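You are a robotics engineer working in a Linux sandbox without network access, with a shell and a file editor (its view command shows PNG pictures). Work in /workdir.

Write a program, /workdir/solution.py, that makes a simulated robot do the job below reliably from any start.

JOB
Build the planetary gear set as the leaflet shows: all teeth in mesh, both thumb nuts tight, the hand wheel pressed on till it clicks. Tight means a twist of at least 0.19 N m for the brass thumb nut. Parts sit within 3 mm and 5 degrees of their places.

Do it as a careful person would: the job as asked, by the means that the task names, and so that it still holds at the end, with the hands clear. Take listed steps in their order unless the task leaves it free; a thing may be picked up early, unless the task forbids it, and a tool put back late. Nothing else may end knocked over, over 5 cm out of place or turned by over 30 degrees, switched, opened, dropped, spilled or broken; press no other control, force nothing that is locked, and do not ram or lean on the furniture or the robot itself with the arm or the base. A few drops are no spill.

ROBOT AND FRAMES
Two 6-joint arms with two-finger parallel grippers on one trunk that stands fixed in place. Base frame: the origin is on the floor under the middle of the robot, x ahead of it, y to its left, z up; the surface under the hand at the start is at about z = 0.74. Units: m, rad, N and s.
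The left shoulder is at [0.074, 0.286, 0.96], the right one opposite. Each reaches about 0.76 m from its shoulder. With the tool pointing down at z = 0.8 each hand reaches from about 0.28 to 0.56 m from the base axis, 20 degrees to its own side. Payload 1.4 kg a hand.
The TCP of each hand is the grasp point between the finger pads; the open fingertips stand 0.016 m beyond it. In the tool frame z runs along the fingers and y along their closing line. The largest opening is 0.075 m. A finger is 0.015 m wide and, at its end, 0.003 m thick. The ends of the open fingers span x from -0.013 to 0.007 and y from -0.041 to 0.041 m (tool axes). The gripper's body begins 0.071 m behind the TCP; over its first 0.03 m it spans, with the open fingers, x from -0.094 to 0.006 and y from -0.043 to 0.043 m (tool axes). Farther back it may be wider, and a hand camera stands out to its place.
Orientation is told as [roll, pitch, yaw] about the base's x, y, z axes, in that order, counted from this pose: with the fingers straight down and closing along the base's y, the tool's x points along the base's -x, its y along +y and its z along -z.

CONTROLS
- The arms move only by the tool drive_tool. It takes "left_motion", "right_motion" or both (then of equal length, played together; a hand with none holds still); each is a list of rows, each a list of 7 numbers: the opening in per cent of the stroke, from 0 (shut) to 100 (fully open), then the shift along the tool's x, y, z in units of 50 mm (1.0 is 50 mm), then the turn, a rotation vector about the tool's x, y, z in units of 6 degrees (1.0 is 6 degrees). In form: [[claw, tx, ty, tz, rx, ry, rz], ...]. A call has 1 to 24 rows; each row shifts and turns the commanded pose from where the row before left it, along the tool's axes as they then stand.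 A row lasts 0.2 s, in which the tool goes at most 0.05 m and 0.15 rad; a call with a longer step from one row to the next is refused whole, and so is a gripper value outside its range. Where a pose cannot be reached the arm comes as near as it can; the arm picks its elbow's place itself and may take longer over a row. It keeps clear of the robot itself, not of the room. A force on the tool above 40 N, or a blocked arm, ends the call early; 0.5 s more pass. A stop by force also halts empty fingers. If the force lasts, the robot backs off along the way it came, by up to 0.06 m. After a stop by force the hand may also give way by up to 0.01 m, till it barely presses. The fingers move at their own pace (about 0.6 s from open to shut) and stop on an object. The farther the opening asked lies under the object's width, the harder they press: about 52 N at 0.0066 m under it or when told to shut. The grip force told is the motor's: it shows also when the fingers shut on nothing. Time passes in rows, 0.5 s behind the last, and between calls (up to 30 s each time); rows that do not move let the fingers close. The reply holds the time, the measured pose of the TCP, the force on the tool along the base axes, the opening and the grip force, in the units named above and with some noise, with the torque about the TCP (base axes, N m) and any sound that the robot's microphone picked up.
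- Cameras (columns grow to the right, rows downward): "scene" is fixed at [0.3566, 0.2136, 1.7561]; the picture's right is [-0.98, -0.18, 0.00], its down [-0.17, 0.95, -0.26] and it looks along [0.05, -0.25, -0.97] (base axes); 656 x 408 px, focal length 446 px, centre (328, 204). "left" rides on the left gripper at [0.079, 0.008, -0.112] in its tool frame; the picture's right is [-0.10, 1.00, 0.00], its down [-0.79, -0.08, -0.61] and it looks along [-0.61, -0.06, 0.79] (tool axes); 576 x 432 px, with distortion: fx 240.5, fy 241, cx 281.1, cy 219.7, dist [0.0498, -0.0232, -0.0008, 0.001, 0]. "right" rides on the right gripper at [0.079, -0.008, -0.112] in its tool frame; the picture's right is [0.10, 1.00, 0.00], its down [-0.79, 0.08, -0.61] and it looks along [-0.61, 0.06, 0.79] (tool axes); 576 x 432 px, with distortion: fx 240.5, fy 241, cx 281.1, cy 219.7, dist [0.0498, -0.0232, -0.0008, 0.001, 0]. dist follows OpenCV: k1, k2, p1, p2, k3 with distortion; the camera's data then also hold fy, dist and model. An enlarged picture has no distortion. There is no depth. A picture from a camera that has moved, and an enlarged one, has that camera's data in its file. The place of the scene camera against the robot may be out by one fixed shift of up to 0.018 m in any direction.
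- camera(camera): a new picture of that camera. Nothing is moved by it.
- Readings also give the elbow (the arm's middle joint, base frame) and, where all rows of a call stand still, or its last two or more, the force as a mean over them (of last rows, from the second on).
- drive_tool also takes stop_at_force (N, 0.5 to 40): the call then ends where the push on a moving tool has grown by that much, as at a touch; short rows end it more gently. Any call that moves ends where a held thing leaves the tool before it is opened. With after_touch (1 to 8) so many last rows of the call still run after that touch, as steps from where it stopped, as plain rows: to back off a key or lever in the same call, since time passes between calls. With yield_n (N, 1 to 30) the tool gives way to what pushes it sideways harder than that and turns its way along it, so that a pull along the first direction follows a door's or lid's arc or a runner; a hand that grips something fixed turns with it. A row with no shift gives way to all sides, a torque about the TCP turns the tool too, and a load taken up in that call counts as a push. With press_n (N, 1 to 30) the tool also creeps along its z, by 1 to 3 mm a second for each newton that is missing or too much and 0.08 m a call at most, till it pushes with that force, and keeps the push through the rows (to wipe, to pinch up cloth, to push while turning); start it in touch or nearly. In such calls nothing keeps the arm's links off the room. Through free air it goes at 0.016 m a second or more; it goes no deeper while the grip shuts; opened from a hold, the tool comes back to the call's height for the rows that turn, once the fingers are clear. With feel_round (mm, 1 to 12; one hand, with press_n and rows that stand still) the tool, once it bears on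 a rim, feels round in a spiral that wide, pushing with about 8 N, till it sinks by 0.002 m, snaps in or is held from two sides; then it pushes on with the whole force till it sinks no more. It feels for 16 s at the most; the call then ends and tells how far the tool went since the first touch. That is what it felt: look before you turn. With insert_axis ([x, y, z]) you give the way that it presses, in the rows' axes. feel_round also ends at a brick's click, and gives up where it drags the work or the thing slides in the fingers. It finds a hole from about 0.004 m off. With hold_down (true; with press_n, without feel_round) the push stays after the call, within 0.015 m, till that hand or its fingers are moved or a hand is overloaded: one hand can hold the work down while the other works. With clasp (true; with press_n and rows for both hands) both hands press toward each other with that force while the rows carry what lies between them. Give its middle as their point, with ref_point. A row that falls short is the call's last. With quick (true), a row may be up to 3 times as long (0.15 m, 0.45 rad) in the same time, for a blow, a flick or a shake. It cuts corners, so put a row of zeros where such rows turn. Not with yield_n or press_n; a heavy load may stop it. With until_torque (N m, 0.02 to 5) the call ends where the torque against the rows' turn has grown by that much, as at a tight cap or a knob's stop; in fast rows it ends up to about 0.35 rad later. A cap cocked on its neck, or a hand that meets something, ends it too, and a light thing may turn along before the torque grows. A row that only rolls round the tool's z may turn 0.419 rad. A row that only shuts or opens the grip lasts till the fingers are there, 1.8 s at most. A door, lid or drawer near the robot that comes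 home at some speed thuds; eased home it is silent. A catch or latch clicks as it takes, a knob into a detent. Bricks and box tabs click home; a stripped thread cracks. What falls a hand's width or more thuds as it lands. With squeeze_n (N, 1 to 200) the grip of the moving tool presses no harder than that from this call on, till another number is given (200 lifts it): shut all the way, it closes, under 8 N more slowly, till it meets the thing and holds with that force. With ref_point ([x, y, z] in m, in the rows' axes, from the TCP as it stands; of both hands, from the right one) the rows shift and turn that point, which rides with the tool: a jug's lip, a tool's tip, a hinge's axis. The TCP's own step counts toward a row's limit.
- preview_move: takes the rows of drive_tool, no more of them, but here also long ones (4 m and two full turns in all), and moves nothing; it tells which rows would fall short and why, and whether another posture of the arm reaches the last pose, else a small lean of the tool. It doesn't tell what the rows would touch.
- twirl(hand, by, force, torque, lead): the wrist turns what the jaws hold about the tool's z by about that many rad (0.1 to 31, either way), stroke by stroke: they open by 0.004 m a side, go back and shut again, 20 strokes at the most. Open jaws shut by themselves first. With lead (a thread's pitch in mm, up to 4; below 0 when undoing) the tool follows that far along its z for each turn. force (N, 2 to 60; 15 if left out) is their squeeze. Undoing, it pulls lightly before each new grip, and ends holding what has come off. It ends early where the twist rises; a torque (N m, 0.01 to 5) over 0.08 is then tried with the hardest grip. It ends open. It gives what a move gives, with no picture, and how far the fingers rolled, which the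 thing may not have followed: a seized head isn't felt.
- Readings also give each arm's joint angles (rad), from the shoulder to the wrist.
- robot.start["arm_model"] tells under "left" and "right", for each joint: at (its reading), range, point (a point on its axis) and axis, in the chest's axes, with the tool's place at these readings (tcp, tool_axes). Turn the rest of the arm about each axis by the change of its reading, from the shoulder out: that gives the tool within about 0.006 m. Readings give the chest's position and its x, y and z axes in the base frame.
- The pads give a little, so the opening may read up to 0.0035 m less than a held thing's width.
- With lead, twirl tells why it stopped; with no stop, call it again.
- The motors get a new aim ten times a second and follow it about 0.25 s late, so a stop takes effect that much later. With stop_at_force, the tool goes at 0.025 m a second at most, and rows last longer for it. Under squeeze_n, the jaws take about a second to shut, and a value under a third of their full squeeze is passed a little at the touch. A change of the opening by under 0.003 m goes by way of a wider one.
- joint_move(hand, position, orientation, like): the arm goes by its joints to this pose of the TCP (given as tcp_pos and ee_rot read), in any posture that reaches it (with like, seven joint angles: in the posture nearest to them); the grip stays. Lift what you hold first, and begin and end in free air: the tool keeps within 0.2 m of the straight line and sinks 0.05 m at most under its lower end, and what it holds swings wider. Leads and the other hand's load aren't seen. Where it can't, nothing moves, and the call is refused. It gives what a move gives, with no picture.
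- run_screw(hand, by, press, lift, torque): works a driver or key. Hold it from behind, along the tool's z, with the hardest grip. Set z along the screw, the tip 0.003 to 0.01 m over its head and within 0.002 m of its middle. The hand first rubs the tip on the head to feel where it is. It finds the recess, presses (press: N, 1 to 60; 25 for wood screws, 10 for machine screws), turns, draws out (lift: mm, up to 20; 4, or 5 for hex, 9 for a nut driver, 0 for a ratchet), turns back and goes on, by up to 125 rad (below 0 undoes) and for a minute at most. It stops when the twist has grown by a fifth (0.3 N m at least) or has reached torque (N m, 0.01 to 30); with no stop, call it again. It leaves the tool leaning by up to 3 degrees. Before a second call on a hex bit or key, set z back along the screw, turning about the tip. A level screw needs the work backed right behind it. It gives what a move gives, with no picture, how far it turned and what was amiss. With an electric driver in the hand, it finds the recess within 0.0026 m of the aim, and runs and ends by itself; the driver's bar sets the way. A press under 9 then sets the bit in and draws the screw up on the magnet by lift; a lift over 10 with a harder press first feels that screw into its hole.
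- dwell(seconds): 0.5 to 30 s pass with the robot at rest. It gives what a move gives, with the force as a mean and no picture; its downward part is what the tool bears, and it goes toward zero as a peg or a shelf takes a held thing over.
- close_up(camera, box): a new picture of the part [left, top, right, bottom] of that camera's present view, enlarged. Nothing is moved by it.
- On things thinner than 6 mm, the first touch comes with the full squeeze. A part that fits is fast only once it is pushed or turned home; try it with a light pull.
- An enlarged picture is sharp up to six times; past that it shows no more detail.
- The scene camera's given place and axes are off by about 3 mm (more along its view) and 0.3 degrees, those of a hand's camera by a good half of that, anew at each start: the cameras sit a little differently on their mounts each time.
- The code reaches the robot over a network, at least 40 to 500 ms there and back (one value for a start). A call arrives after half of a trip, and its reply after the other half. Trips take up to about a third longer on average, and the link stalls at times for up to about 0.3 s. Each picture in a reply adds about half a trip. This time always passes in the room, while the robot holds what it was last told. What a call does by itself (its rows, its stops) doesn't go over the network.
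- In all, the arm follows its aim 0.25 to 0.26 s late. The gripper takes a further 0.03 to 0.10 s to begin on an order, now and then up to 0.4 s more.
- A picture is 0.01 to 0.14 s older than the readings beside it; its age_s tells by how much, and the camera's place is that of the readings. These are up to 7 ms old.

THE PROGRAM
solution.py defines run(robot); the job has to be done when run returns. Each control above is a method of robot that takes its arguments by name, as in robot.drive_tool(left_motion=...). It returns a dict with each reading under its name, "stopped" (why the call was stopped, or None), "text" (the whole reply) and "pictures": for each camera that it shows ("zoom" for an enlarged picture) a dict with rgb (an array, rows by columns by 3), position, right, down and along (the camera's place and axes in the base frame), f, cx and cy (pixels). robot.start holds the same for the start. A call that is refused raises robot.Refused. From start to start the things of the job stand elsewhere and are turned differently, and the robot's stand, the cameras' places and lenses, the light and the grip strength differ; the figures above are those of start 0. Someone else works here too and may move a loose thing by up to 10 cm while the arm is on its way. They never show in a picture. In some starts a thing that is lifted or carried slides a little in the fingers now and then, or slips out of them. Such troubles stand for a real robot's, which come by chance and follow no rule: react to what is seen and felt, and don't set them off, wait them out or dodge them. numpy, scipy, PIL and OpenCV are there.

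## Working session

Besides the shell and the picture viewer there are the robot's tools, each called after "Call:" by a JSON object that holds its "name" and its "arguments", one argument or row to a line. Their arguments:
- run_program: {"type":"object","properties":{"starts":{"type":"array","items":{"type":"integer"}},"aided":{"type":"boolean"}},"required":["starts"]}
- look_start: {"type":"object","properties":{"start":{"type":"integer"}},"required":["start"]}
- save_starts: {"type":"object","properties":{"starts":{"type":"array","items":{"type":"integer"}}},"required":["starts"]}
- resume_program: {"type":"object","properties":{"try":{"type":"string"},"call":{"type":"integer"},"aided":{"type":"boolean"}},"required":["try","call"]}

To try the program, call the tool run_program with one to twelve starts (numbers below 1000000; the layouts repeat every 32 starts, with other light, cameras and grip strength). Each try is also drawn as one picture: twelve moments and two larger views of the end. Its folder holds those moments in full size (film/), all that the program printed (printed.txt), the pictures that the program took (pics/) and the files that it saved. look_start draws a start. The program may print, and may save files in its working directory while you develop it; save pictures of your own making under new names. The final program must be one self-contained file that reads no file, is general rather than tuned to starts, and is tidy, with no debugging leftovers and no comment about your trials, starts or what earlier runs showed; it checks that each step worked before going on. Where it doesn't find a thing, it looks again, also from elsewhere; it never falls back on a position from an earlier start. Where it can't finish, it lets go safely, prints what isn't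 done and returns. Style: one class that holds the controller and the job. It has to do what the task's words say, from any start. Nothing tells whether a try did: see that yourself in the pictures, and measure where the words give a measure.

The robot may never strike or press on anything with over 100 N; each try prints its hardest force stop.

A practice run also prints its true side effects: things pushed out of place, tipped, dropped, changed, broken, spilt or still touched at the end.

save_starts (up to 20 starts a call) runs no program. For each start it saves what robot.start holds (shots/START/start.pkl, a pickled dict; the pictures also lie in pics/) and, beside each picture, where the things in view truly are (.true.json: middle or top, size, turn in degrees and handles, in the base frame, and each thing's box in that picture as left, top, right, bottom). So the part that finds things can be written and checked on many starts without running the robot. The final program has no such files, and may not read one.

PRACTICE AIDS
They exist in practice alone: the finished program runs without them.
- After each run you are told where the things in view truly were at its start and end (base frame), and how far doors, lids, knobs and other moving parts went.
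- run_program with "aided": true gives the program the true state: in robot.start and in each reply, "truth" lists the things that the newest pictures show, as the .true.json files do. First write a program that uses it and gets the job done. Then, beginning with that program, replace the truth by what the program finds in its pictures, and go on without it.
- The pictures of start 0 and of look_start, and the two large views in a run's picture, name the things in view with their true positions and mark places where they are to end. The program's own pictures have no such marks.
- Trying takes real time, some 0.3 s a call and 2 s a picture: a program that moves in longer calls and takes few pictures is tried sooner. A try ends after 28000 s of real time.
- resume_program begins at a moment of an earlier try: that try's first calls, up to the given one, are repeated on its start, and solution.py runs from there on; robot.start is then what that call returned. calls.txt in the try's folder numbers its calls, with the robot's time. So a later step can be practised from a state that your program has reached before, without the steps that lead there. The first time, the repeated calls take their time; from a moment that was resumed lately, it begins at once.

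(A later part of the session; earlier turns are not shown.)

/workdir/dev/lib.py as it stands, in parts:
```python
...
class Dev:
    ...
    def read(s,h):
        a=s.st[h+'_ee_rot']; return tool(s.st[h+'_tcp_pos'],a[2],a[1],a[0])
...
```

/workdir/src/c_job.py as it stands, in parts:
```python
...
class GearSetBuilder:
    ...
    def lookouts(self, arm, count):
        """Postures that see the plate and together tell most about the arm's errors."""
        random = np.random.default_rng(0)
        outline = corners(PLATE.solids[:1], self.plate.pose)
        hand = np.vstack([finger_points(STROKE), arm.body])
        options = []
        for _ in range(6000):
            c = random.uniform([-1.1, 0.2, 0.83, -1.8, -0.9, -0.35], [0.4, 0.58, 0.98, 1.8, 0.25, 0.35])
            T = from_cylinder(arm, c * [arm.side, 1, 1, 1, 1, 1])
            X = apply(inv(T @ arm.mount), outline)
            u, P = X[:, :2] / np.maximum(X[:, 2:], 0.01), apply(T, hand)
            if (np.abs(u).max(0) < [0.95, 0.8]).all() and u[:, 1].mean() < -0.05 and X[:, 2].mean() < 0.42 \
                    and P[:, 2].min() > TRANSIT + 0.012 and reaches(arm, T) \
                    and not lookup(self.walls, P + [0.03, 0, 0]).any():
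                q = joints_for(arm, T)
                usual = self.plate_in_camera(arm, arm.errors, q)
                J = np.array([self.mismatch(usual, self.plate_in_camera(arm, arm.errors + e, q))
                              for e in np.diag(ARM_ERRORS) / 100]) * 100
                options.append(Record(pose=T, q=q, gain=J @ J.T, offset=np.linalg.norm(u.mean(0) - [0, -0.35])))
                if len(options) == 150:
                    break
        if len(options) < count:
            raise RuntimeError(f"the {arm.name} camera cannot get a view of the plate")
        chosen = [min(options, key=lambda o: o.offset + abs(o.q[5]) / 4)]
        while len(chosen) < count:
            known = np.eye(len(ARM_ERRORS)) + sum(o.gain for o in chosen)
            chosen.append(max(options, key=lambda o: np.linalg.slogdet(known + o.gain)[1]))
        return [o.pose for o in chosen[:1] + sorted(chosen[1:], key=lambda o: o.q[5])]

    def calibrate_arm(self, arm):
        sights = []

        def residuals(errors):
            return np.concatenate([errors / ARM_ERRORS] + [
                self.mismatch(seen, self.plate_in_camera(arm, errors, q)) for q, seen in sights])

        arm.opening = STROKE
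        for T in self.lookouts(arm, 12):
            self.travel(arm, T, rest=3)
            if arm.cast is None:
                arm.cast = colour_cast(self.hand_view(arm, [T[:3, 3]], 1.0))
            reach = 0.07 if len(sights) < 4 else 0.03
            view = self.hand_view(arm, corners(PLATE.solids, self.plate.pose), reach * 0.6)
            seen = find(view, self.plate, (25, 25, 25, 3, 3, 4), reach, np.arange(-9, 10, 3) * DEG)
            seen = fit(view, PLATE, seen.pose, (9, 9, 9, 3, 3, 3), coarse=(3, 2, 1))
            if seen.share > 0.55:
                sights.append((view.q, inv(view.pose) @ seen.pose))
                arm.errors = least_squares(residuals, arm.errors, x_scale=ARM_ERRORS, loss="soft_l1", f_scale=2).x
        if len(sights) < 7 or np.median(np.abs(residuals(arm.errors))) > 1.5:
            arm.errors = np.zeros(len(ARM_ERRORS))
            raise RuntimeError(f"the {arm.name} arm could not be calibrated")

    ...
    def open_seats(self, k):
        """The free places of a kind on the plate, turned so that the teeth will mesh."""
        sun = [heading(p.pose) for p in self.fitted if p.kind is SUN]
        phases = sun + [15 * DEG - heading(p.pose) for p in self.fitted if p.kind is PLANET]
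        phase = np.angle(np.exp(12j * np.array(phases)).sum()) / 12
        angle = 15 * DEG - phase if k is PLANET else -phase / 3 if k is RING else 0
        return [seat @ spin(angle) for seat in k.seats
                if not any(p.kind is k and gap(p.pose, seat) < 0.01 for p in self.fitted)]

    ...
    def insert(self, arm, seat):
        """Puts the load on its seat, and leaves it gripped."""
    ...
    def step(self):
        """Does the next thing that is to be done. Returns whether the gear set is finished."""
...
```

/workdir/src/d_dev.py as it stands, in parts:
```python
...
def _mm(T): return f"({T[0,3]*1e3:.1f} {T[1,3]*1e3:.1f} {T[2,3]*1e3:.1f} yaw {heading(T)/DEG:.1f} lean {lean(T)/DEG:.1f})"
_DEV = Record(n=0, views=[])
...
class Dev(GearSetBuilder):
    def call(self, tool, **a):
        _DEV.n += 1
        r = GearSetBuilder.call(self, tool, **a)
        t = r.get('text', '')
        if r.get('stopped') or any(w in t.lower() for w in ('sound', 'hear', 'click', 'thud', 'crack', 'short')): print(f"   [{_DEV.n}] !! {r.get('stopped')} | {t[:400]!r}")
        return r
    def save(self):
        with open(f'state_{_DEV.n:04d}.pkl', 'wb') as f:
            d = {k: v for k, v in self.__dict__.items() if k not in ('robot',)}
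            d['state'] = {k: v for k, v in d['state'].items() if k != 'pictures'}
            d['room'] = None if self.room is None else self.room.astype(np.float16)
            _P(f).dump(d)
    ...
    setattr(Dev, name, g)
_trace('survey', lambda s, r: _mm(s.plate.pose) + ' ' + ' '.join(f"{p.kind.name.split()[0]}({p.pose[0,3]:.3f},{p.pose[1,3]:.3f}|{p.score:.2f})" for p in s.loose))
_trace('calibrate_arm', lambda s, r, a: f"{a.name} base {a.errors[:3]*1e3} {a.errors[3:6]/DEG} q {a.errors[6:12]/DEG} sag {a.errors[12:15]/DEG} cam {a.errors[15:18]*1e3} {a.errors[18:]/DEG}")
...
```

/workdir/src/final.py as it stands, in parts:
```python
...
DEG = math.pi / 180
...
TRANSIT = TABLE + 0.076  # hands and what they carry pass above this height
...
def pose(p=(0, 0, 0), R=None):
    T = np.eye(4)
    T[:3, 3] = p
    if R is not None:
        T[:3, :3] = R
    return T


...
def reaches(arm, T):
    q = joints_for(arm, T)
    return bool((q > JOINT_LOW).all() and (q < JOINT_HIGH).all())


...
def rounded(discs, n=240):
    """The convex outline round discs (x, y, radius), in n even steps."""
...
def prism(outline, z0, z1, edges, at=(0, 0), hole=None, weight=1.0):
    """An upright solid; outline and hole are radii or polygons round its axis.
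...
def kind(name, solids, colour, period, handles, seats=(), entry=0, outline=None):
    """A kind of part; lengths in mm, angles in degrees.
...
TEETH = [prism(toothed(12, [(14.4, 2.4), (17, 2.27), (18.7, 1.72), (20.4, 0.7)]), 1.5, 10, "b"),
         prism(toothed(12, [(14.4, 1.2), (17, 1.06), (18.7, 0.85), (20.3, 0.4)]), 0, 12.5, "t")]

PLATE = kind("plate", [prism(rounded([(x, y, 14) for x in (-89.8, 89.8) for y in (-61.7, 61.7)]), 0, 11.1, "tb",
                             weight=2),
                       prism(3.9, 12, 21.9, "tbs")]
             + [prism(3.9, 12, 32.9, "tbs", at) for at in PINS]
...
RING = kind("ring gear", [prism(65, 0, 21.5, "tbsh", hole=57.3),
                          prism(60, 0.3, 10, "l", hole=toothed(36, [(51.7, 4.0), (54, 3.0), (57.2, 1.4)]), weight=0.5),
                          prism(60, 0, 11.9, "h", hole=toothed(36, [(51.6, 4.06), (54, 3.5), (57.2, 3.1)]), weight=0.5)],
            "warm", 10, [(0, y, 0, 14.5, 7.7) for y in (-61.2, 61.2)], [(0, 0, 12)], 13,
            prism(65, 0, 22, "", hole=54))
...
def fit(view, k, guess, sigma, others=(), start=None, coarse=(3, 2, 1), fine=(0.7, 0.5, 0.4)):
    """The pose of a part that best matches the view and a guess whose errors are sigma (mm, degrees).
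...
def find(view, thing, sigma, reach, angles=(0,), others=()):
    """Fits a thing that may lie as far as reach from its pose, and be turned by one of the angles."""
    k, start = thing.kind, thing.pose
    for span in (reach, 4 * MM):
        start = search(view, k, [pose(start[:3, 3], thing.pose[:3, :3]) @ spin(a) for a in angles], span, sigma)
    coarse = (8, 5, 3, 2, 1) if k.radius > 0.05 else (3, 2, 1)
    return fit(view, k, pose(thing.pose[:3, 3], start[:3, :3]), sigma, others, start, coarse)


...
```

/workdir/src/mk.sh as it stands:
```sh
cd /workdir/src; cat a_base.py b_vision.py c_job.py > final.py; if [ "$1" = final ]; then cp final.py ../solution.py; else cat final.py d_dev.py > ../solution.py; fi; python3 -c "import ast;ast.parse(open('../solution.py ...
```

```bash
cd /workdir; python3 - <<'EOF'
import re
def sub(f,a,b,n=1):
    s=open(f).read(); assert s.count(a)>=1,(f,a); open(f,'w').write(s.replace(a,b) if n==0 else s.replace(a,b,n))
A,B,C,D=['src/%s.py'%n for n in('a_base','b_vision','c_job','d_dev')]
sub(A,'''PLATE = kind("plate", [prism(rounded([(x, y, 14) for x in (-89.8, 89.8) for y in (-61.7, 61.7)]), 0, 11.1, "tb",
                             weight=2),
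                       prism(3.9, 12, 21.9, "tbs")]''','''SLAB = rounded([(x, y, 14) for x in (-89.8, 89.8) for y in (-61.7, 61.7)])

PLATE = kind("plate", [prism(SLAB, 0, 11.1, "t", weight=2), prism(SLAB, 0, 1, "b", weight=0.4),
                       prism(3.9, 12, 21.9, "tbs")]''')
sub(A,''', 0, 12.5, "t")]

SLAB''',''', 0, 12.5, "t")]
SLAB''')
sub(B,'''    coarse = (8, 5, 3, 2, 1) if k.radius > 0.05 else (3, 2, 1)
    return fit(view, k, pose(thing.pose[:3, 3], start[:3, :3]), sigma, others, start, coarse)''','''    guess = pose(thing.pose[:3, 3], start[:3, :3])
    if k.radius < 0.05:
        return fit(view, k, guess, sigma, others, start)
    return max((fit(view, k, guess, sigma, others, start, (8, 5, 3, 2, 1), wide + (0.7, 0.5, 0.4))
                for wide in ((), (4, 3, 2, 1.2))), key=lambda seen: seen.share)''')
sub(C,"[-1.1, 0.2, 0.83, -1.8, -0.9, -0.35]","[-1.1, 0.28, 0.83, -1.8, -0.8, -0.35]")
sub(C,'''                    and P[:, 2].min() > TRANSIT + 0.012 and reaches(arm, T) \\''','''                    and (P.min(0) > [0.2, -1, TRANSIT + 0.012]).all() and reaches(arm, T) \\''')
sub(C,'''            seen = fit(view, PLATE, seen.pose, (9, 9, 9, 3, 3, 3), coarse=(3, 2, 1))
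''','''            seen = fit(view, PLATE, seen.pose, (9, 9, 9, 3, 3, 3), coarse=())
''')
sub(D,'''{t[:400]!r}")''','''{[l for l in t.splitlines() if not l.startswith(('left_', 'right_', 'clock', 'chest'))]}")''')
EOF
cat > /tmp/sub.py <<'EOF'
def sub(f,a,b,n=1):
    s=open(f).read(); assert s.count(a)>=1,(f,a); assert n!=1 or s.count(a)==1,('many',f,a); open(f,'w').write(s.replace(a,b))
A,B,C,D=['/workdir/src/%s.py'%n for n in('a_base','b_vision','c_job','d_dev')]
EOF
cp /tmp/sub.py dev/sub.py; sh src/mk.sh
```

```text
(no output)
```

Call:
{"name": "run_program", "arguments": {
  "starts": [0]
}}

```text
start 0: the program ran to its end; ended at 123 s after 63 calls; force stops 0; side effects: none; picture: runs/009_start0/film.png
truly, at the start (base frame, m): gear plate middle [0.478, -0.077, 0.77], turned 70.0 degrees; sun gear middle [0.441, 0.101, 0.764], turned 158.0 degrees; planet gear middle [0.426, -0.295, 0.752], turned -76.0 degrees; planet gear middle [0.641, -0.191, 0.752], turned -30.0 degrees; planet gear middle [0.346, -0.325, 0.752], turned -142.0 degrees; planet gear middle [0.668, -0.292, 0.752], turned -38.0 degrees; ring gear middle [0.582, 0.19, 0.751], turned 152.0 degrees; spacer sleeve middle [0.445, 0.32, 0.754], turned 40.0 degrees; spacer sleeve middle [0.382, 0.163, 0.754], turned 104.0 degrees; gear bridge middle [0.32, -0.161, 0.744], turned -83.0 degrees; brass thumb nut middle [0.573, -0.335, 0.747], turned -37.0 degrees; brass thumb nut middle [0.627, -0.117, 0.747], turned -166.0 degrees; hand wheel middle [0.527, -0.269, 0.748], turned -8.0 degrees
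truly, at the end (base frame, m): gear plate middle [0.478, -0.077, 0.77], turned 70.0 degrees; sun gear middle [0.441, 0.101, 0.764], turned 158.0 degrees; planet gear middle [0.426, -0.295, 0.752], turned -76.0 degrees; planet gear middle [0.641, -0.191, 0.752], turned -30.0 degrees; planet gear middle [0.346, -0.325, 0.752], turned -142.0 degrees; planet gear middle [0.668, -0.292, 0.752], turned -38.0 degrees; ring gear middle [0.582, 0.19, 0.751], turned 152.0 degrees; spacer sleeve middle [0.445, 0.32, 0.754], turned 40.0 degrees; spacer sleeve middle [0.382, 0.163, 0.754], turned 104.0 degrees; gear bridge middle [0.32, -0.161, 0.744], turned -83.0 degrees; brass thumb nut middle [0.573, -0.335, 0.747], turned -37.0 degrees; brass thumb nut middle [0.627, -0.117, 0.747], turned -166.0 degrees; hand wheel middle [0.527, -0.269, 0.748], turned -8.0 degrees
 -0.2] at (482.1 -79.7 742.3 yaw 70.3 lean 0.4)
   [19] plate 0.90/750 d [3.9 0.8 1.7] r [-0.2 -0.1  0.2] at (485.1 -76.6 741.7 yaw 70.7 lean 0.3)
   [21] plate 0.90/763 d [1.1 0.1 0.2] r [0.1 0.  0.1] at (482.3 -77.3 740.2 yaw 70.6 lean 0.1)
   [23] plate 0.83/398 d [ 0.2 -1.7  3.8] r [-0.1 -0.1 -0.2] at (481.4 -79.1 743.8 yaw 70.3 lean 0.2)
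   [25] plate 0.93/829 d [1.7 1.2 0.8] r [-0.1  0.3  0.3] at (482.9 -76.2 740.8 yaw 70.8 lean 0.3)
   [27] plate 0.92/833 d [ 1.8  1.3 -1.1] r [-0.2  0.1  0.1] at (482.9 -76.1 738.9 yaw 70.6 lean 0.2)
   [29] plate 0.92/841 d [ 0.6  0.2 -0.7] r [-0.1  0.1  0. ] at (481.8 -77.2 739.3 yaw 70.5 lean 0.2)
   [31] plate 0.85/692 d [ 0.3 -1.5  0.3] r [-0.2  0.3 -0.1] at (481.5 -78.9 740.3 yaw 70.4 lean 0.4)
   [33] plate 0.86/703 d [ 0.1 -0.7  0. ] r [-0.1  0.2 -0.1] at (481.3 -78.1 740.0 yaw 70.5 lean 0.2)
[7-33] calibrate_arm left base [ 6.   4.8 -1.1] [ 0.2 -0.2 -0. ] q [ 0.6 -0.5  0.3 -0.2 -1.8 -0.6] sag [1.3 0.5 4.3] cam [-0.2 -0.9  0.8] [ 0.3 -0.1 -0. ] cpu 8.9
   [38] plate 0.90/819 d [-12.   -6.7 -11.6] r [1.  2.6 1.8] at (469.2 -84.1 728.4 yaw 72.4 lean 2.8)
   [40] plate 0.95/841 d [-0.5 -2.2  0.3] r [ 0.7  0.9 -0. ] at (480.7 -79.6 740.3 yaw 70.5 lean 1.1)
   [42] plate 0.95/843 d [ 0.8 -1.9  0.3] r [ 0.1  0.1 -0.1] at (482.0 -79.3 740.3 yaw 70.4 lean 0.1)
   [44] plate 0.89/613 d [0.8 0.8 1.6] r [ 0.3 -0.7 -0.1] at (481.9 -76.6 741.6 yaw 70.4 lean 0.7)
   [46] plate 0.92/743 d [-1.4  1.5 -1.5] r [ 0.  -0.2  0. ] at (479.8 -75.9 738.5 yaw 70.5 lean 0.2)
   [48] plate 0.92/801 d [-3.2 -2.8 -0.6] r [ 0.3  0.5 -0.2] at (478.0 -80.2 739.4 yaw 70.3 lean 0.6)
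   [50] plate 0.92/853 d [ 0.7  1.5 -0.3] r [-0.2 -0.4  0.2] at (481.9 -75.9 739.7 yaw 70.7 lean 0.4)
   [52] plate 0.91/780 d [ 0.6 -3.3 -0.7] r [-0.1  0.2 -0.1] at (481.8 -80.7 739.3 yaw 70.4 lean 0.2)
   [54] plate 0.88/801 d [-0.3  0.7  0.2] r [0.  0.  0.3] at (480.9 -76.7 740.2 yaw 70.8 lean 0.0)
   [56] plate 0.81/649 d [1.9 0.1 2.6] r [ 0.4  0.1 -0.1] at (483.1 -77.3 742.6 yaw 70.4 lean 0.4)
   [58] plate 0.93/773 d [-0.1 -0.5  1.1] r [ 0.3 -0.1 -0.2] at (481.1 -77.9 741.1 yaw 70.3 lean 0.3)
   [60] plate 0.77/511 d [-0.2  0.6  0.4] r [0.  0.3 0.1] at (481.0 -76.7 740.4 yaw 70.6 lean 0.3)
[33-60] calibrate_arm right base [ 0.3 -4.3 -0.8] [ 0.  -0.3 -0. ] q [ 0.  -0.8  0.4 -3.   1.  -2.3] sag [1.7 0.5 3.6] cam [-0.2 -0.1 -1. ] [ 0.  -0.1 -0.1] cpu 9.9
   [63] plate 0.83/746 d [ 0. -0. -0.] r [ 0.2 -0.1  0. ] at (481.2 -77.4 740.0 yaw 70.5 lean 0.3)
STATE 63
```

```bash
cd /workdir; cat > dev/go.sh <<'EOF'
#!/bin/sh
# go.sh RUN CALL STEPS
if [ "$1" = 0 ]; then S=None; else S="'$(ls -d /workdir/runs/$(printf %03d $1)_*)/state_$(printf %04d $2).pkl'"; fi
cat > /workdir/src/cfg.py <<EOT
STATE=$S
def main(d):
    for i in range($3):
        d.save(); print('STATE',_DEV.n)
        if d.step(): break
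    d.save(); print('STATE',_DEV.n)
EOT
sh /workdir/src/mk.sh
EOF
sh dev/go.sh 9 63 3; cat src/cfg.py
```

```text
STATE='/workdir/runs/009_start0/state_0063.pkl'
def main(d):
    for i in range(3):
        d.save(); print('STATE',_DEV.n)
        if d.step(): break
    d.save(); print('STATE',_DEV.n)
```

Call:
{"name": "resume_program", "arguments": {
  "try": "009_start0",
  "call": 63
}}

```text
start 0: the program ran to its end; ended at 224 s after 71 calls; force stops 0; side effects: none; picture: runs/010_start0/film.png
truly, at the start (base frame, m): gear plate middle [0.478, -0.077, 0.77], turned 70.0 degrees; sun gear middle [0.441, 0.101, 0.764], turned 158.0 degrees; planet gear middle [0.426, -0.295, 0.752], turned -76.0 degrees; planet gear middle [0.641, -0.191, 0.752], turned -30.0 degrees; planet gear middle [0.346, -0.325, 0.752], turned -142.0 degrees; planet gear middle [0.668, -0.292, 0.752], turned -38.0 degrees; ring gear middle [0.582, 0.19, 0.751], turned 152.0 degrees; spacer sleeve middle [0.445, 0.32, 0.754], turned 40.0 degrees; spacer sleeve middle [0.382, 0.163, 0.754], turned 104.0 degrees; gear bridge middle [0.32, -0.161, 0.744], turned -83.0 degrees; brass thumb nut middle [0.573, -0.335, 0.747], turned -37.0 degrees; brass thumb nut middle [0.627, -0.117, 0.747], turned -166.0 degrees; hand wheel middle [0.527, -0.269, 0.748], turned -8.0 degrees
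truly, at the end (base frame, m): gear plate middle [0.399, -0.041, 0.77], turned 92.0 degrees; sun gear middle [0.399, -0.041, 0.776], turned 62.0 degrees; planet gear middle [0.426, -0.295, 0.752], turned -76.0 degrees; planet gear middle [0.641, -0.191, 0.752], turned -30.0 degrees; planet gear middle [0.346, -0.325, 0.752], turned -142.0 degrees; planet gear middle [0.668, -0.292, 0.752], turned -38.0 degrees; ring gear middle [0.582, 0.19, 0.751], turned 152.0 degrees; spacer sleeve middle [0.445, 0.32, 0.754], turned 40.0 degrees; spacer sleeve middle [0.382, 0.163, 0.754], turned 104.0 degrees; gear bridge middle [0.397, -0.199, 0.744], turned 157.0 degrees; brass thumb nut middle [0.573, -0.335, 0.747], turned -37.0 degrees; brass thumb nut middle [0.627, -0.117, 0.747], turned -166.0 degrees; hand wheel middle [0.527, -0.269, 0.748], turned -8.0 degrees; gear set leaflet middle [0.842, -0.138, 0.873], turned -95.0 degrees
0.0) hand(0.532,-0.273|0.99) planet(0.646,-0.192|0.99) planet(0.349,-0.329|0.99) thumb(0.579,-0.338|0.99) planet(0.430,-0.298|0.99) thumb(0.633,-0.118|0.98) planet(0.674,-0.294|0.98) ring(0.585,0.191|0.98) sun(0.443,0.102|0.97) bridge(0.400,-0.202|0.84) spacer(0.447,0.323|0.79) spacer(0.383,0.163|0.74) cpu 1.5
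[89-89] work_place (400.0 -40.0 740.0 yaw 70.5 lean 0.0) strain 0.05 cpu 0.1
   [92] plate 0.83/627 d [1.4 0.6 0.2] r [ 0.  -0.1 -0.1] at (482.6 -76.8 740.2 yaw 70.4 lean 0.1)
   [94] plate 0.86/543 d [ 0.  -0.2 -0.2] r [ 0.1 -0.2 -0.1] at (482.6 -77.0 739.8 yaw 70.3 lean 0.2)
[94-96] settle err [-0.4 -0.  -0.4] 0.3 lead [-0.3 -3.2 -2.2] cpu 0.0
   [103] plate 0.83/488 d [ 0.6 -1.5  0.7] r [-0.  -0.2 21.7] at (402.1 -41.0 740.7 yaw 92.0 lean 0.2)
[89-103] drag_plate [-81.2  37.4   0. ] (402.1 -41.0 740.0 yaw 92.0 lean 0.0) cpu 2.9
STATE 103
[103-108] survey (402.1 -41.0 740.0 yaw 92.0 lean 0.0) planet(0.646,-0.192|0.99) hand(0.532,-0.273|0.99) planet(0.349,-0.329|0.99) thumb(0.579,-0.338|0.99) thumb(0.633,-0.118|0.99) planet(0.430,-0.298|0.99) planet(0.674,-0.294|0.99) ring(0.585,0.191|0.98) sun(0.443,0.102|0.97) bridge(0.400,-0.202|0.84) spacer(0.447,0.323|0.78) spacer(0.383,0.163|0.73) cpu 1.5
[108-108] work_place (402.1 -41.0 740.0 yaw 92.0 lean 0.0) strain 0.07 cpu 0.1
   [111] sun gear 0.90/337 d [ 0.1 -0.6  0.4] r [-0.2 -0.4  8.2] at (443.3 101.2 740.4 yaw 8.2 lean 0.4)
   [114] sun gear 0.96/326 d [ 0.  -0.9 -1. ] r [ 0.1 -0.3 -0.1] at (443.3 100.4 739.4 yaw -51.9 lean 0.3)
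[114-116] settle err [ 0.3  0.3 -0.5] 0.3 lead [-1.5 -2.  -2.6] cpu 0.0
   [119] sun gear 0.93/199 d [0.1 0.3 0.3] r [ 0.6 -1.  -0.5] at (442.0 102.3 756.3 yaw -52.3 lean 0.8)
[108-119] pick sun gear left tilt 0 cost 0.5 w 13.5 cpu 1.0
   [121] sun gear 0.93/199 d [0.8 0.2 0.5] r [ 0.  -0.1 -0. ] at (402.5 -38.7 814.4 yaw -147.6 lean 0.6)
   [122] plate 0.83/537 d [-0.7 -2.9  1.2] r [ 0.1 -0.1 -0.2] at (401.4 -43.9 741.2 yaw 91.7 lean 0.1)
[123-124] settle err [-0.3 -0.1 -0.3] 0.3 lead [-1.5 -1.1 -2.7] cpu 0.0
   [125] sun gear 0.92/198 d [0.5 0.2 0.5] r [-0.  -0.2 -0.3] at (401.6 -43.7 766.3 yaw -148.3 lean 0.5)
   [126] plate 0.83/496 d [-0.5 -0.3  0.6] r [0.  0.1 0. ] at (400.9 -44.1 740.6 yaw 91.8 lean 0.1)
[126-129] lower left 0.6 err [-0.5  0.1  0.6] 0.2 lead [-1.1 -1.3 -7.3] F [-0.3, 0.3, 2.7] cpu 0.0
   [133] plate 0.78/501 d [0.6 0.7 0.8] r [0.  0.1 0.1] at (401.5 -43.5 740.8 yaw 91.8 lean 0.1)
   check sun gear 0.94 339 [-0.  -0.4  0.2] [ 0.2 -0.3 -0.3]
STATE 134
```

```bash
cd /workdir; grep -v survey runs/010_start0/printed.txt | cut -c1-220 | head -24; tail -5 runs/010_start0/calls.txt; sh dev/go.sh 10 134 5
```

```text
STATE 63
[66-66] work_place (400.0 -40.0 740.0 yaw 70.5 lean 0.0) strain 0.05 cpu 0.2
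[66-66] free_spot bridge (400.0 -200.0 740.0 yaw -22.5 lean 0.0) cpu 1.0
   [69] bridge 0.83/234 d [ 0.8  2.4 -5.4] r [-0.  -0.1  1.1] at (323.0 -160.4 734.6 yaw 97.1 lean 0.1)
   [72] bridge 0.92/249 d [ 0.1 -0.3  2.3] r [-0.  -1.  -0.1] at (323.2 -160.7 736.9 yaw 97.0 lean 1.0)
[72-74] settle err [ 0.2 -0.2  0.5] 0.3 lead [-0.4 -1.3 -2.3] cpu 0.0
   [77] bridge 0.95/217 d [-0.7 -0.8  0.1] r [ 0.2 -1.1 -0.1] at (320.7 -162.3 755.3 yaw 97.0 lean 1.2)
[66-77] pick bridge right tilt 0 cost 0.5 w 32.8 cpu 0.9
   [79] bridge 0.93/209 d [-0.8  0.   2.3] r [0.4 1.2 0. ] at (398.2 -199.1 818.6 yaw -22.1 lean 1.2)
[80-82] lower left 1.1 err [0.1 0.6 1.1] 0.3 lead [ 0.2 -1.3 -6.5] F [-0.8, -0.3, 2.1] cpu 0.0
STATE 85
[89-89] work_place (400.0 -40.0 740.0 yaw 70.5 lean 0.0) strain 0.05 cpu 0.1
   [92] plate 0.83/627 d [1.4 0.6 0.2] r [ 0.  -0.1 -0.1] at (482.6 -76.8 740.2 yaw 70.4 lean 0.1)
   [94] plate 0.86/543 d [ 0.  -0.2 -0.2] r [ 0.1 -0.2 -0.1] at (482.6 -77.0 739.8 yaw 70.3 lean 0.2)
[94-96] settle err [-0.4 -0.  -0.4] 0.3 lead [-0.3 -3.2 -2.2] cpu 0.0
   [103] plate 0.83/488 d [ 0.6 -1.5  0.7] r [-0.  -0.2 21.7] at (402.1 -41.0 740.7 yaw 92.0 lean 0.2)
[89-103] drag_plate [-81.2  37.4   0. ] (402.1 -41.0 740.0 yaw 92.0 lean 0.0) cpu 2.9
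STATE 103
[108-108] work_place (402.1 -41.0 740.0 yaw 92.0 lean 0.0) strain 0.07 cpu 0.1
   [111] sun gear 0.90/337 d [ 0.1 -0.6  0.4] r [-0.2 -0.4  8.2] at (443.3 101.2 740.4 yaw 8.2 lean 0.4)
   [114] sun gear 0.96/326 d [ 0.  -0.9 -1. ] r [ 0.1 -0.3 -0.1] at (443.3 100.4 739.4 yaw -51.9 lean 0.3)
[114-116] settle err [ 0.3  0.3 -0.5] 0.3 lead [-1.5 -2.  -2.6] cpu 0.0
   [119] sun gear 0.93/199 d [0.1 0.3 0.3] r [ 0.6 -1.  -0.5] at (442.0 102.3 756.3 yaw -52.3 lean 0.8)
[108-119] pick sun gear left tilt 0 cost 0.5 w 13.5 cpu 1.0
130 220.3 s drive_tool
131 221.4 s drive_tool
132 222.9 s drive_tool
133 223.0 s close_up
134 223.7 s close_up
```

View /workdir/runs/010_start0/film.png

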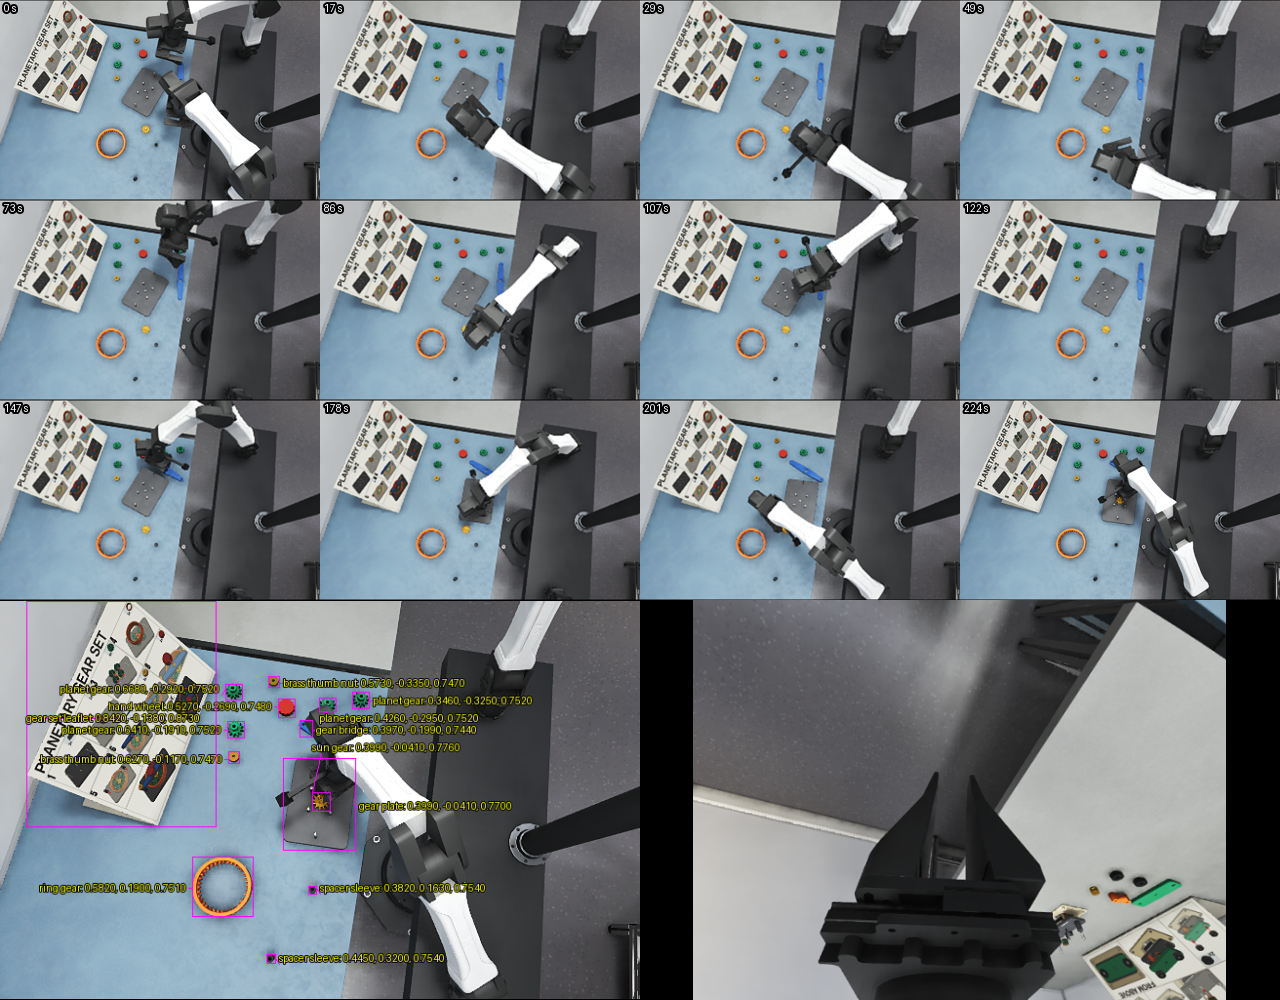

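```bash
cd /workdir; python3 - <<'EOF'
import sys; sys.path.insert(0,'dev')
from sub import *
sub(C,"-phase / 3 if k is RING","5 * DEG - phase / 3 if k is RING")
sub(D,"""_mm(s.plate.pose) + ' ' + ' '.join(f"{p.kind.name.split()[0]}({p.pose[0,3]:.3f},{p.pose[1,3]:.3f}|{p.score:.2f})" for p in s.loose))""","""_mm(s.plate.pose) + ' ' + ' '.join(f"{p.kind.name[:2]}({p.pose[0,3]*1e3:.0f},{p.pose[1,3]*1e3:.0f}|{p.score:.2f})" for p in s.loose))""")
EOF
sh dev/go.sh 10 134 5
```

```text
(no output)
```

Call:
{"name": "resume_program", "arguments": {
  "try": "010_start0",
  "call": 134
}}

```text
start 0: the program ran to its end; ended at 437 s after 160 calls; force stops 0; side effects: none; picture: runs/011_start0/film.png
truly, at the start (base frame, m): gear plate middle [0.478, -0.077, 0.77], turned 70.0 degrees; sun gear middle [0.441, 0.101, 0.764], turned 158.0 degrees; planet gear middle [0.426, -0.295, 0.752], turned -76.0 degrees; planet gear middle [0.641, -0.191, 0.752], turned -30.0 degrees; planet gear middle [0.346, -0.325, 0.752], turned -142.0 degrees; planet gear middle [0.668, -0.292, 0.752], turned -38.0 degrees; ring gear middle [0.582, 0.19, 0.751], turned 152.0 degrees; spacer sleeve middle [0.445, 0.32, 0.754], turned 40.0 degrees; spacer sleeve middle [0.382, 0.163, 0.754], turned 104.0 degrees; gear bridge middle [0.32, -0.161, 0.744], turned -83.0 degrees; brass thumb nut middle [0.573, -0.335, 0.747], turned -37.0 degrees; brass thumb nut middle [0.627, -0.117, 0.747], turned -166.0 degrees; hand wheel middle [0.527, -0.269, 0.748], turned -8.0 degrees
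truly, at the end (base frame, m): gear plate middle [0.399, -0.041, 0.77], turned 92.0 degrees; sun gear middle [0.399, -0.041, 0.776], turned 62.0 degrees; planet gear middle [0.425, -0.066, 0.764], turned -43.0 degrees; planet gear middle [0.423, -0.015, 0.764], turned 77.0 degrees; planet gear middle [0.373, -0.016, 0.764], turned -103.0 degrees; planet gear middle [0.383, -0.278, 0.752], turned -31.0 degrees; ring gear middle [0.582, 0.19, 0.751], turned 152.0 degrees; spacer sleeve middle [0.445, 0.32, 0.754], turned 40.0 degrees; spacer sleeve middle [0.382, 0.163, 0.754], turned 104.0 degrees; gear bridge middle [0.397, -0.199, 0.744], turned 157.0 degrees; brass thumb nut middle [0.573, -0.335, 0.747], turned -37.0 degrees; brass thumb nut middle [0.627, -0.117, 0.747], turned -166.0 degrees; hand wheel middle [0.527, -0.269, 0.748], turned -8.0 degrees
294|0.99) th(633,-118|0.98) ri(585,191|0.98) pl(464,145|0.94) br(400,-202|0.84) sp(447,323|0.78) sp(383,163|0.72) cpu 1.1
   [246] planet gear 0.92/323 d [ 0.3 -0.1 -0.4] r [ 0.  -0.1  0.2] at (463.9 145.4 739.6 yaw 0.2 lean 0.1)
   [249] planet gear 0.93/300 d [-0.1  0.5 -0.3] r [0.1 0.2 0. ] at (463.8 145.9 739.2 yaw -29.8 lean 0.2)
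[249-250] settle err [-0.2 -0.6 -0.2] 0.2 lead [ 0.1  0.9 -3.9] cpu 0.0
   [253] planet gear 0.92/181 d [ 0.7 -0.5 -0.6] r [ 0.5 -0.1  0.1] at (462.0 145.9 755.8 yaw -29.8 lean 0.5)
[243-253] pick planet gear left tilt 0 cost 3.5 w 16.7 cpu 0.7
   [255] planet gear 0.92/180 d [-0.  -0.1 -0. ] r [ 0.1 -0.1  0. ] at (424.6 -13.7 812.6 yaw 47.4 lean 0.6)
   [256] plate 0.84/383 d [-1.2 -2.   0.3] r [ 0.1 -0.3  0. ] at (400.6 -42.9 740.3 yaw 92.0 lean 0.3)
[257-258] settle err [ 0.2 -0.2  0.3] 0.2 lead [ 0.2 -0.3 -2.8] cpu 0.0
   [259] planet gear 0.93/184 d [-0.3 -0.5  0.2] r [-0.   0.1 -0.2] at (425.3 -17.4 776.9 yaw 47.2 lean 0.1)
   [260] plate 0.86/339 d [-0.4 -0.7 -0.2] r [ 0.1 -0.3 -0. ] at (400.2 -43.6 739.8 yaw 92.0 lean 0.3)
[260-264] lower left -0.6 err [-0.5  0.1 -0.6] 0.1 lead [ 0.7 -0.5 -6.2] F [0.6, 0.1, 2.5] cpu 0.0
   [268] plate 0.86/339 d [-0.   0.1  0.4] r [ 0.1 -0.3  0. ] at (400.2 -43.4 740.4 yaw 92.0 lean 0.3)
   check sun gear 0.94 358 [ 0.3 -0.5  0.8] [ 0.3  0.2 -0.3]
   check planet gear 0.9 308 [-0.2  0.6  0.2] [-0.2 -0.  -0.2]
   check planet gear 0.9 310 [0.2 0.1 0.2] [-0.2 -0.  -0.3]
   check planet gear 0.85 268 [-0.5  0.5  0.1] [-0.1  0.2  0.1]
STATE 269
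[269-274] survey (400.2 -43.4 740.0 yaw 92.0 lean 0.0) ha(532,-273|0.99) pl(674,-294|0.99) th(579,-338|0.98) th(633,-118|0.98) ri(585,191|0.98) br(400,-202|0.84) sp(447,323|0.80) sp(383,163|0.72) cpu 1.3
[274-274] free_spot planet gear (380.0 -280.0 740.0 yaw 0.0 lean 0.0) cpu 0.6
   [277] planet gear 0.92/277 d [-1.7  2.  -2. ] r [-0.1  0.2 -7.5] at (672.1 -291.8 738.0 yaw -7.5 lean 0.3)
   [280] planet gear 0.89/264 d [-0.8  1.2 -0.2] r [-0.2  0.1  0.1] at (671.3 -290.6 737.8 yaw -7.4 lean 0.2)
[280-283] settle err [-0.3  0.6 -2.8] 0.3 lead [ 1.2 -0.2 -1.4] cpu 0.0
   [286] planet gear 0.77/165 d [-0.8 -1.3  0.5] r [-0.9 -0.  -0.3] at (667.7 -292.3 752.1 yaw -7.7 lean 1.2)
[274-286] pick planet gear right tilt 40 cost 8.0 w 17.0 cpu 0.8
   [288] planet gear 0.71/150 d [-0.7 -0.1  0.9] r [0.2 0.2 0.5] at (380.0 -279.4 816.9 yaw -0.1 lean 0.1)
[289-291] lower left 1.4 err [4.7 1.1 1.4] 1.0 lead [-4.3 -1.5 -6.1] F [-0.4, 0.1, 2.6] cpu 0.0
STATE 294
```

```bash
cd /workdir; grep -v survey runs/011_start0/printed.txt | cut -c1-200 | head -75 | grep -v "^   \[.*0\.[89]"; sh dev/go.sh 11 294 6
```

```text
STATE 134
[144-146] settle err [-0.3 -0.2  0.6] 0.2 lead [-0.8  0.7 -3. ] cpu 0.0
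[139-149] pick planet gear right tilt 0 cost 3.0 w 16.9 cpu 0.8
[153-156] settle err [-1.  -0.8 -1.3] 0.3 lead [-0.3  0.9  0.3] cpu 0.0
[158-161] settle err [-0.8 -0.5 -2.1] 0.3 lead [-1.1  1.2  1.4] cpu 0.0
[163-164] settle err [ 0.2 -0.1  0.4] 0.2 lead [-1.3  1.3  1. ] cpu 0.0
[166-173] lower left -0.8 err [ 0.1  0.1 -0.8] 0.3 lead [-1.3  1.2 -2.3] F [2.8, 0.5, 0.6] cpu 0.1
   check sun gear 0.96 345 [ 0.3 -0.  -0.2] [-0.2  0.6 -0. ]
   check planet gear 0.96 316 [-0.1  0.1  0. ] [ 0.1 -0.2  0. ]
STATE 178
[188-189] settle err [-0.1  0.2 -0.5] 0.1 lead [ 0.1 -0.2 -1.2] cpu 0.0
[183-192] pick planet gear right tilt 0 cost 3.0 w 16.6 cpu 0.8
[196-199] settle err [-0.6 -0.4 -0.8] 0.2 lead [ 0.8 -0.8 -0.5] cpu 0.0
[201-203] settle err [-0.   0.6 -0.2] 0.2 lead [ 0.8 -2.  -1. ] cpu 0.0
[205-209] lower left -0.7 err [ 0.  -0.5 -0.7] 0.3 lead [ 0.8 -1.6 -4.3] F [-1.8, 0.6, 2.0] cpu 0.0
   check sun gear 0.96 306 [ 0.8 -0.6  0.1] [0.4 0.3 0.1]
   check planet gear 0.88 273 [-0.5  0.5 -0. ] [-0.2 -0.2  0.1]
   check planet gear 0.9 304 [-0.7  0.2  0. ] [-0.  -0.2  0.1]
STATE 214
[219-219] free_spot planet gear (460.0 140.0 740.0 yaw 60.0 lean 0.0) cpu 0.6
[225-227] settle err [-0.1  0.4 -0. ] 0.4 lead [-0.8  0.9 -3.9] cpu 0.0
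[219-230] pick planet gear right tilt 40 cost 8.0 w 16.8 cpu 0.8
[233-235] lower left 0.8 err [1.3 2.4 0.8] 0.5 lead [-1.6 -2.7 -7.7] F [-0.5, -0.1, 0.7] cpu 0.0
STATE 238
[249-250] settle err [-0.2 -0.6 -0.2] 0.2 lead [ 0.1  0.9 -3.9] cpu 0.0
[243-253] pick planet gear left tilt 0 cost 3.5 w 16.7 cpu 0.7
[257-258] settle err [ 0.2 -0.2  0.3] 0.2 lead [ 0.2 -0.3 -2.8] cpu 0.0
[260-264] lower left -0.6 err [-0.5  0.1 -0.6] 0.1 lead [ 0.7 -0.5 -6.2] F [0.6, 0.1, 2.5] cpu 0.0
   check sun gear 0.94 358 [ 0.3 -0.5  0.8] [ 0.3  0.2 -0.3]
   check planet gear 0.9 308 [-0.2  0.6  0.2] [-0.2 -0.  -0.2]
   check planet gear 0.9 310 [0.2 0.1 0.2] [-0.2 -0.  -0.3]
   check planet gear 0.85 268 [-0.5  0.5  0.1] [-0.1  0.2  0.1]
STATE 269
[274-274] free_spot planet gear (380.0 -280.0 740.0 yaw 0.0 lean 0.0) cpu 0.6
[280-283] settle err [-0.3  0.6 -2.8] 0.3 lead [ 1.2 -0.2 -1.4] cpu 0.0
[274-286] pick planet gear right tilt 40 cost 8.0 w 17.0 cpu 0.8
[289-291] lower left 1.4 err [4.7 1.1 1.4] 1.0 lead [-4.3 -1.5 -6.1] F [-0.4, 0.1, 2.6] cpu 0.0
```

Call:
{"name": "resume_program", "arguments": {
  "try": "011_start0",
  "call": 294
}}

```text
start 0: the program ran to its end; ended at 716 s after 224 calls; force stops 0; side effects: none; picture: runs/012_start0/film.png
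truly, at the start (base frame, m): gear plate middle [0.478, -0.077, 0.77], turned 70.0 degrees; sun gear middle [0.441, 0.101, 0.764], turned 158.0 degrees; planet gear middle [0.426, -0.295, 0.752], turned -76.0 degrees; planet gear middle [0.641, -0.191, 0.752], turned -30.0 degrees; planet gear middle [0.346, -0.325, 0.752], turned -142.0 degrees; planet gear middle [0.668, -0.292, 0.752], turned -38.0 degrees; ring gear middle [0.582, 0.19, 0.751], turned 152.0 degrees; spacer sleeve middle [0.445, 0.32, 0.754], turned 40.0 degrees; spacer sleeve middle [0.382, 0.163, 0.754], turned 104.0 degrees; gear bridge middle [0.32, -0.161, 0.744], turned -83.0 degrees; brass thumb nut middle [0.573, -0.335, 0.747], turned -37.0 degrees; brass thumb nut middle [0.627, -0.117, 0.747], turned -166.0 degrees; hand wheel middle [0.527, -0.269, 0.748], turned -8.0 degrees
truly, at the end (base frame, m): gear plate middle [0.399, -0.041, 0.77], turned 92.0 degrees; sun gear middle [0.399, -0.041, 0.776], turned 59.0 degrees; planet gear middle [0.425, -0.066, 0.764], turned -42.0 degrees; planet gear middle [0.423, -0.015, 0.764], turned 78.0 degrees; planet gear middle [0.372, -0.017, 0.764], turned -99.0 degrees; planet gear middle [0.374, -0.067, 0.764], turned 19.0 degrees; ring gear middle [0.399, -0.042, 0.763], turned 163.0 degrees; spacer sleeve middle [0.396, 0.045, 0.766], turned -18.0 degrees; spacer sleeve middle [0.401, -0.127, 0.766], turned 75.0 degrees; gear bridge middle [0.398, -0.041, 0.784], turned -88.0 degrees; brass thumb nut middle [0.435, -0.198, 0.747], turned -3.0 degrees; brass thumb nut middle [0.627, -0.117, 0.747], turned -166.0 degrees; hand wheel middle [0.527, -0.269, 0.748], turned -8.0 degrees; gear set leaflet middle [0.842, -0.138, 0.873],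 turned -95.0 degrees
-0.1  0.1] at (401.3 -40.7 740.5 yaw 92.0 lean 0.3)
[472-473] settle err [-0.4  0.1 -0.7] 0.5 lead [ 0.2 -2.1 -2.2] cpu 0.0
   [474] bridge 0.92/209 d [-1.4  0.2  0.7] r [0.4 0.  0.1] at (399.2 -40.4 804.5 yaw 91.6 lean 0.4)
   [475] plate 0.97/123 d [0.3 0.6 0.3] r [-0.1 -0.1 -0.1] at (401.6 -40.1 740.3 yaw 91.9 lean 0.1)
[475-478] settle err [-0.6 -0.1 -0.3] 0.4 lead [ 1.1 -1.2  2.1] cpu 0.0
   [479] bridge 0.94/212 d [-1.2  0.3  0.5] r [ 0.3 -0.  -0. ] at (399.7 -39.9 804.5 yaw 91.7 lean 0.5)
   [480] plate 0.97/132 d [ 0.3 -1.7  0.7] r [ 0.2 -0.2  0. ] at (401.9 -41.8 740.7 yaw 91.9 lean 0.2)
[480-482] settle err [ 0.1  0.2 -1.1] 0.4 lead [ 1.6 -1.9  2.4] cpu 0.0
   [483] bridge 0.93/211 d [-1.4  0.4  0.5] r [ 0.1 -0.1 -0. ] at (400.6 -41.3 804.1 yaw 91.7 lean 0.6)
   [484] plate 0.97/114 d [0.6 0.4 0.5] r [-0.1 -0.1 -0.2] at (402.5 -41.4 740.5 yaw 91.7 lean 0.2)
[484-491] lower left 0.6 err [ 1.  -0.4  0.6] 0.3 lead [ 0.7 -1.5 -2.2] F [0.5, -0.1, 0.8] cpu 0.1
   [495] plate 0.95/179 d [-1.2 -0.   0.6] r [ 0.  -0.3  0.2] at (401.3 -41.4 740.6 yaw 92.0 lean 0.3)
   check sun gear 0.86 96 [-0.   0.2  0.2] [-0.1 -0.1 -0.2]
   check planet gear 0.78 202 [-0.   0.7 -0.1] [-0.1  0.3  0.1]
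   check planet gear 0.86 93 [ 0.2 -0.1 -0.2] [-0.  -0.1 -0.1]
   check planet gear 0.86 115 [-0.2 -0.  -0.1] [ 0.1  0.1 -0.1]
   check planet gear 0.84 180 [ 0.7 -0.1 -0.2] [-0.   0.2  0.3]
   check ring gear 0.71 396 [-0.   0.1 -0.5] [-0.1  0.  -1.3]
   check spacer sleeve 0.0 0 [0. 0. 0.] [0. 0. 0.]
   check spacer sleeve 0.0 0 [0. 0. 0.] [0. 0. 0.]
   check bridge 0.86 198 [ 0.2  0.2 -0.7] [-0.   0.2 -0.1]
STATE 496
[496-501] survey (401.3 -41.4 740.0 yaw 92.0 lean 0.0) ha(532,-273|0.99) th(579,-338|0.98) th(633,-118|0.98) cpu 0.5
[501-501] free_spot thumb nut (440.0 -200.0 740.0 yaw 20.0 lean 0.0) cpu 0.3
   [503] thumb nut 0.99/229 d [ 1.   2.6 -3.4] r [-0.2  0.2  5.8] at (579.7 -335.6 736.6 yaw 5.8 lean 0.3)
   [506] thumb nut 0.99/230 d [-0.3  0.7  0.6] r [-0.2  0.1  0.1] at (579.5 -334.9 737.2 yaw -14.1 lean 0.2)
[506-507] settle err [ 0.3 -0.1  0.5] 0.3 lead [ 0.8 -0.5 -4.2] cpu 0.0
   [510] thumb nut 0.97/151 d [ 0.6 -1.4 -0.2] r [-0.1  0.  -0.2] at (575.5 -335.7 752.3 yaw -14.2 lean 0.8)
[501-510] pick thumb nut right tilt 20 cost 4.1 w 24.2 cpu 0.3
   [512] thumb nut 0.97/151 d [0.5 0.4 0.1] r [-0.3 -0.  -0.1] at (437.0 -199.8 814.1 yaw 19.6 lean 0.8)
[513-515] lower left -0.9 err [ 0.6  0.7 -0.9] 0.2 lead [ 1.6 -1.2 -5.1] F [-1.0, -0.6, 2.7] cpu 0.0
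STATE 518
```

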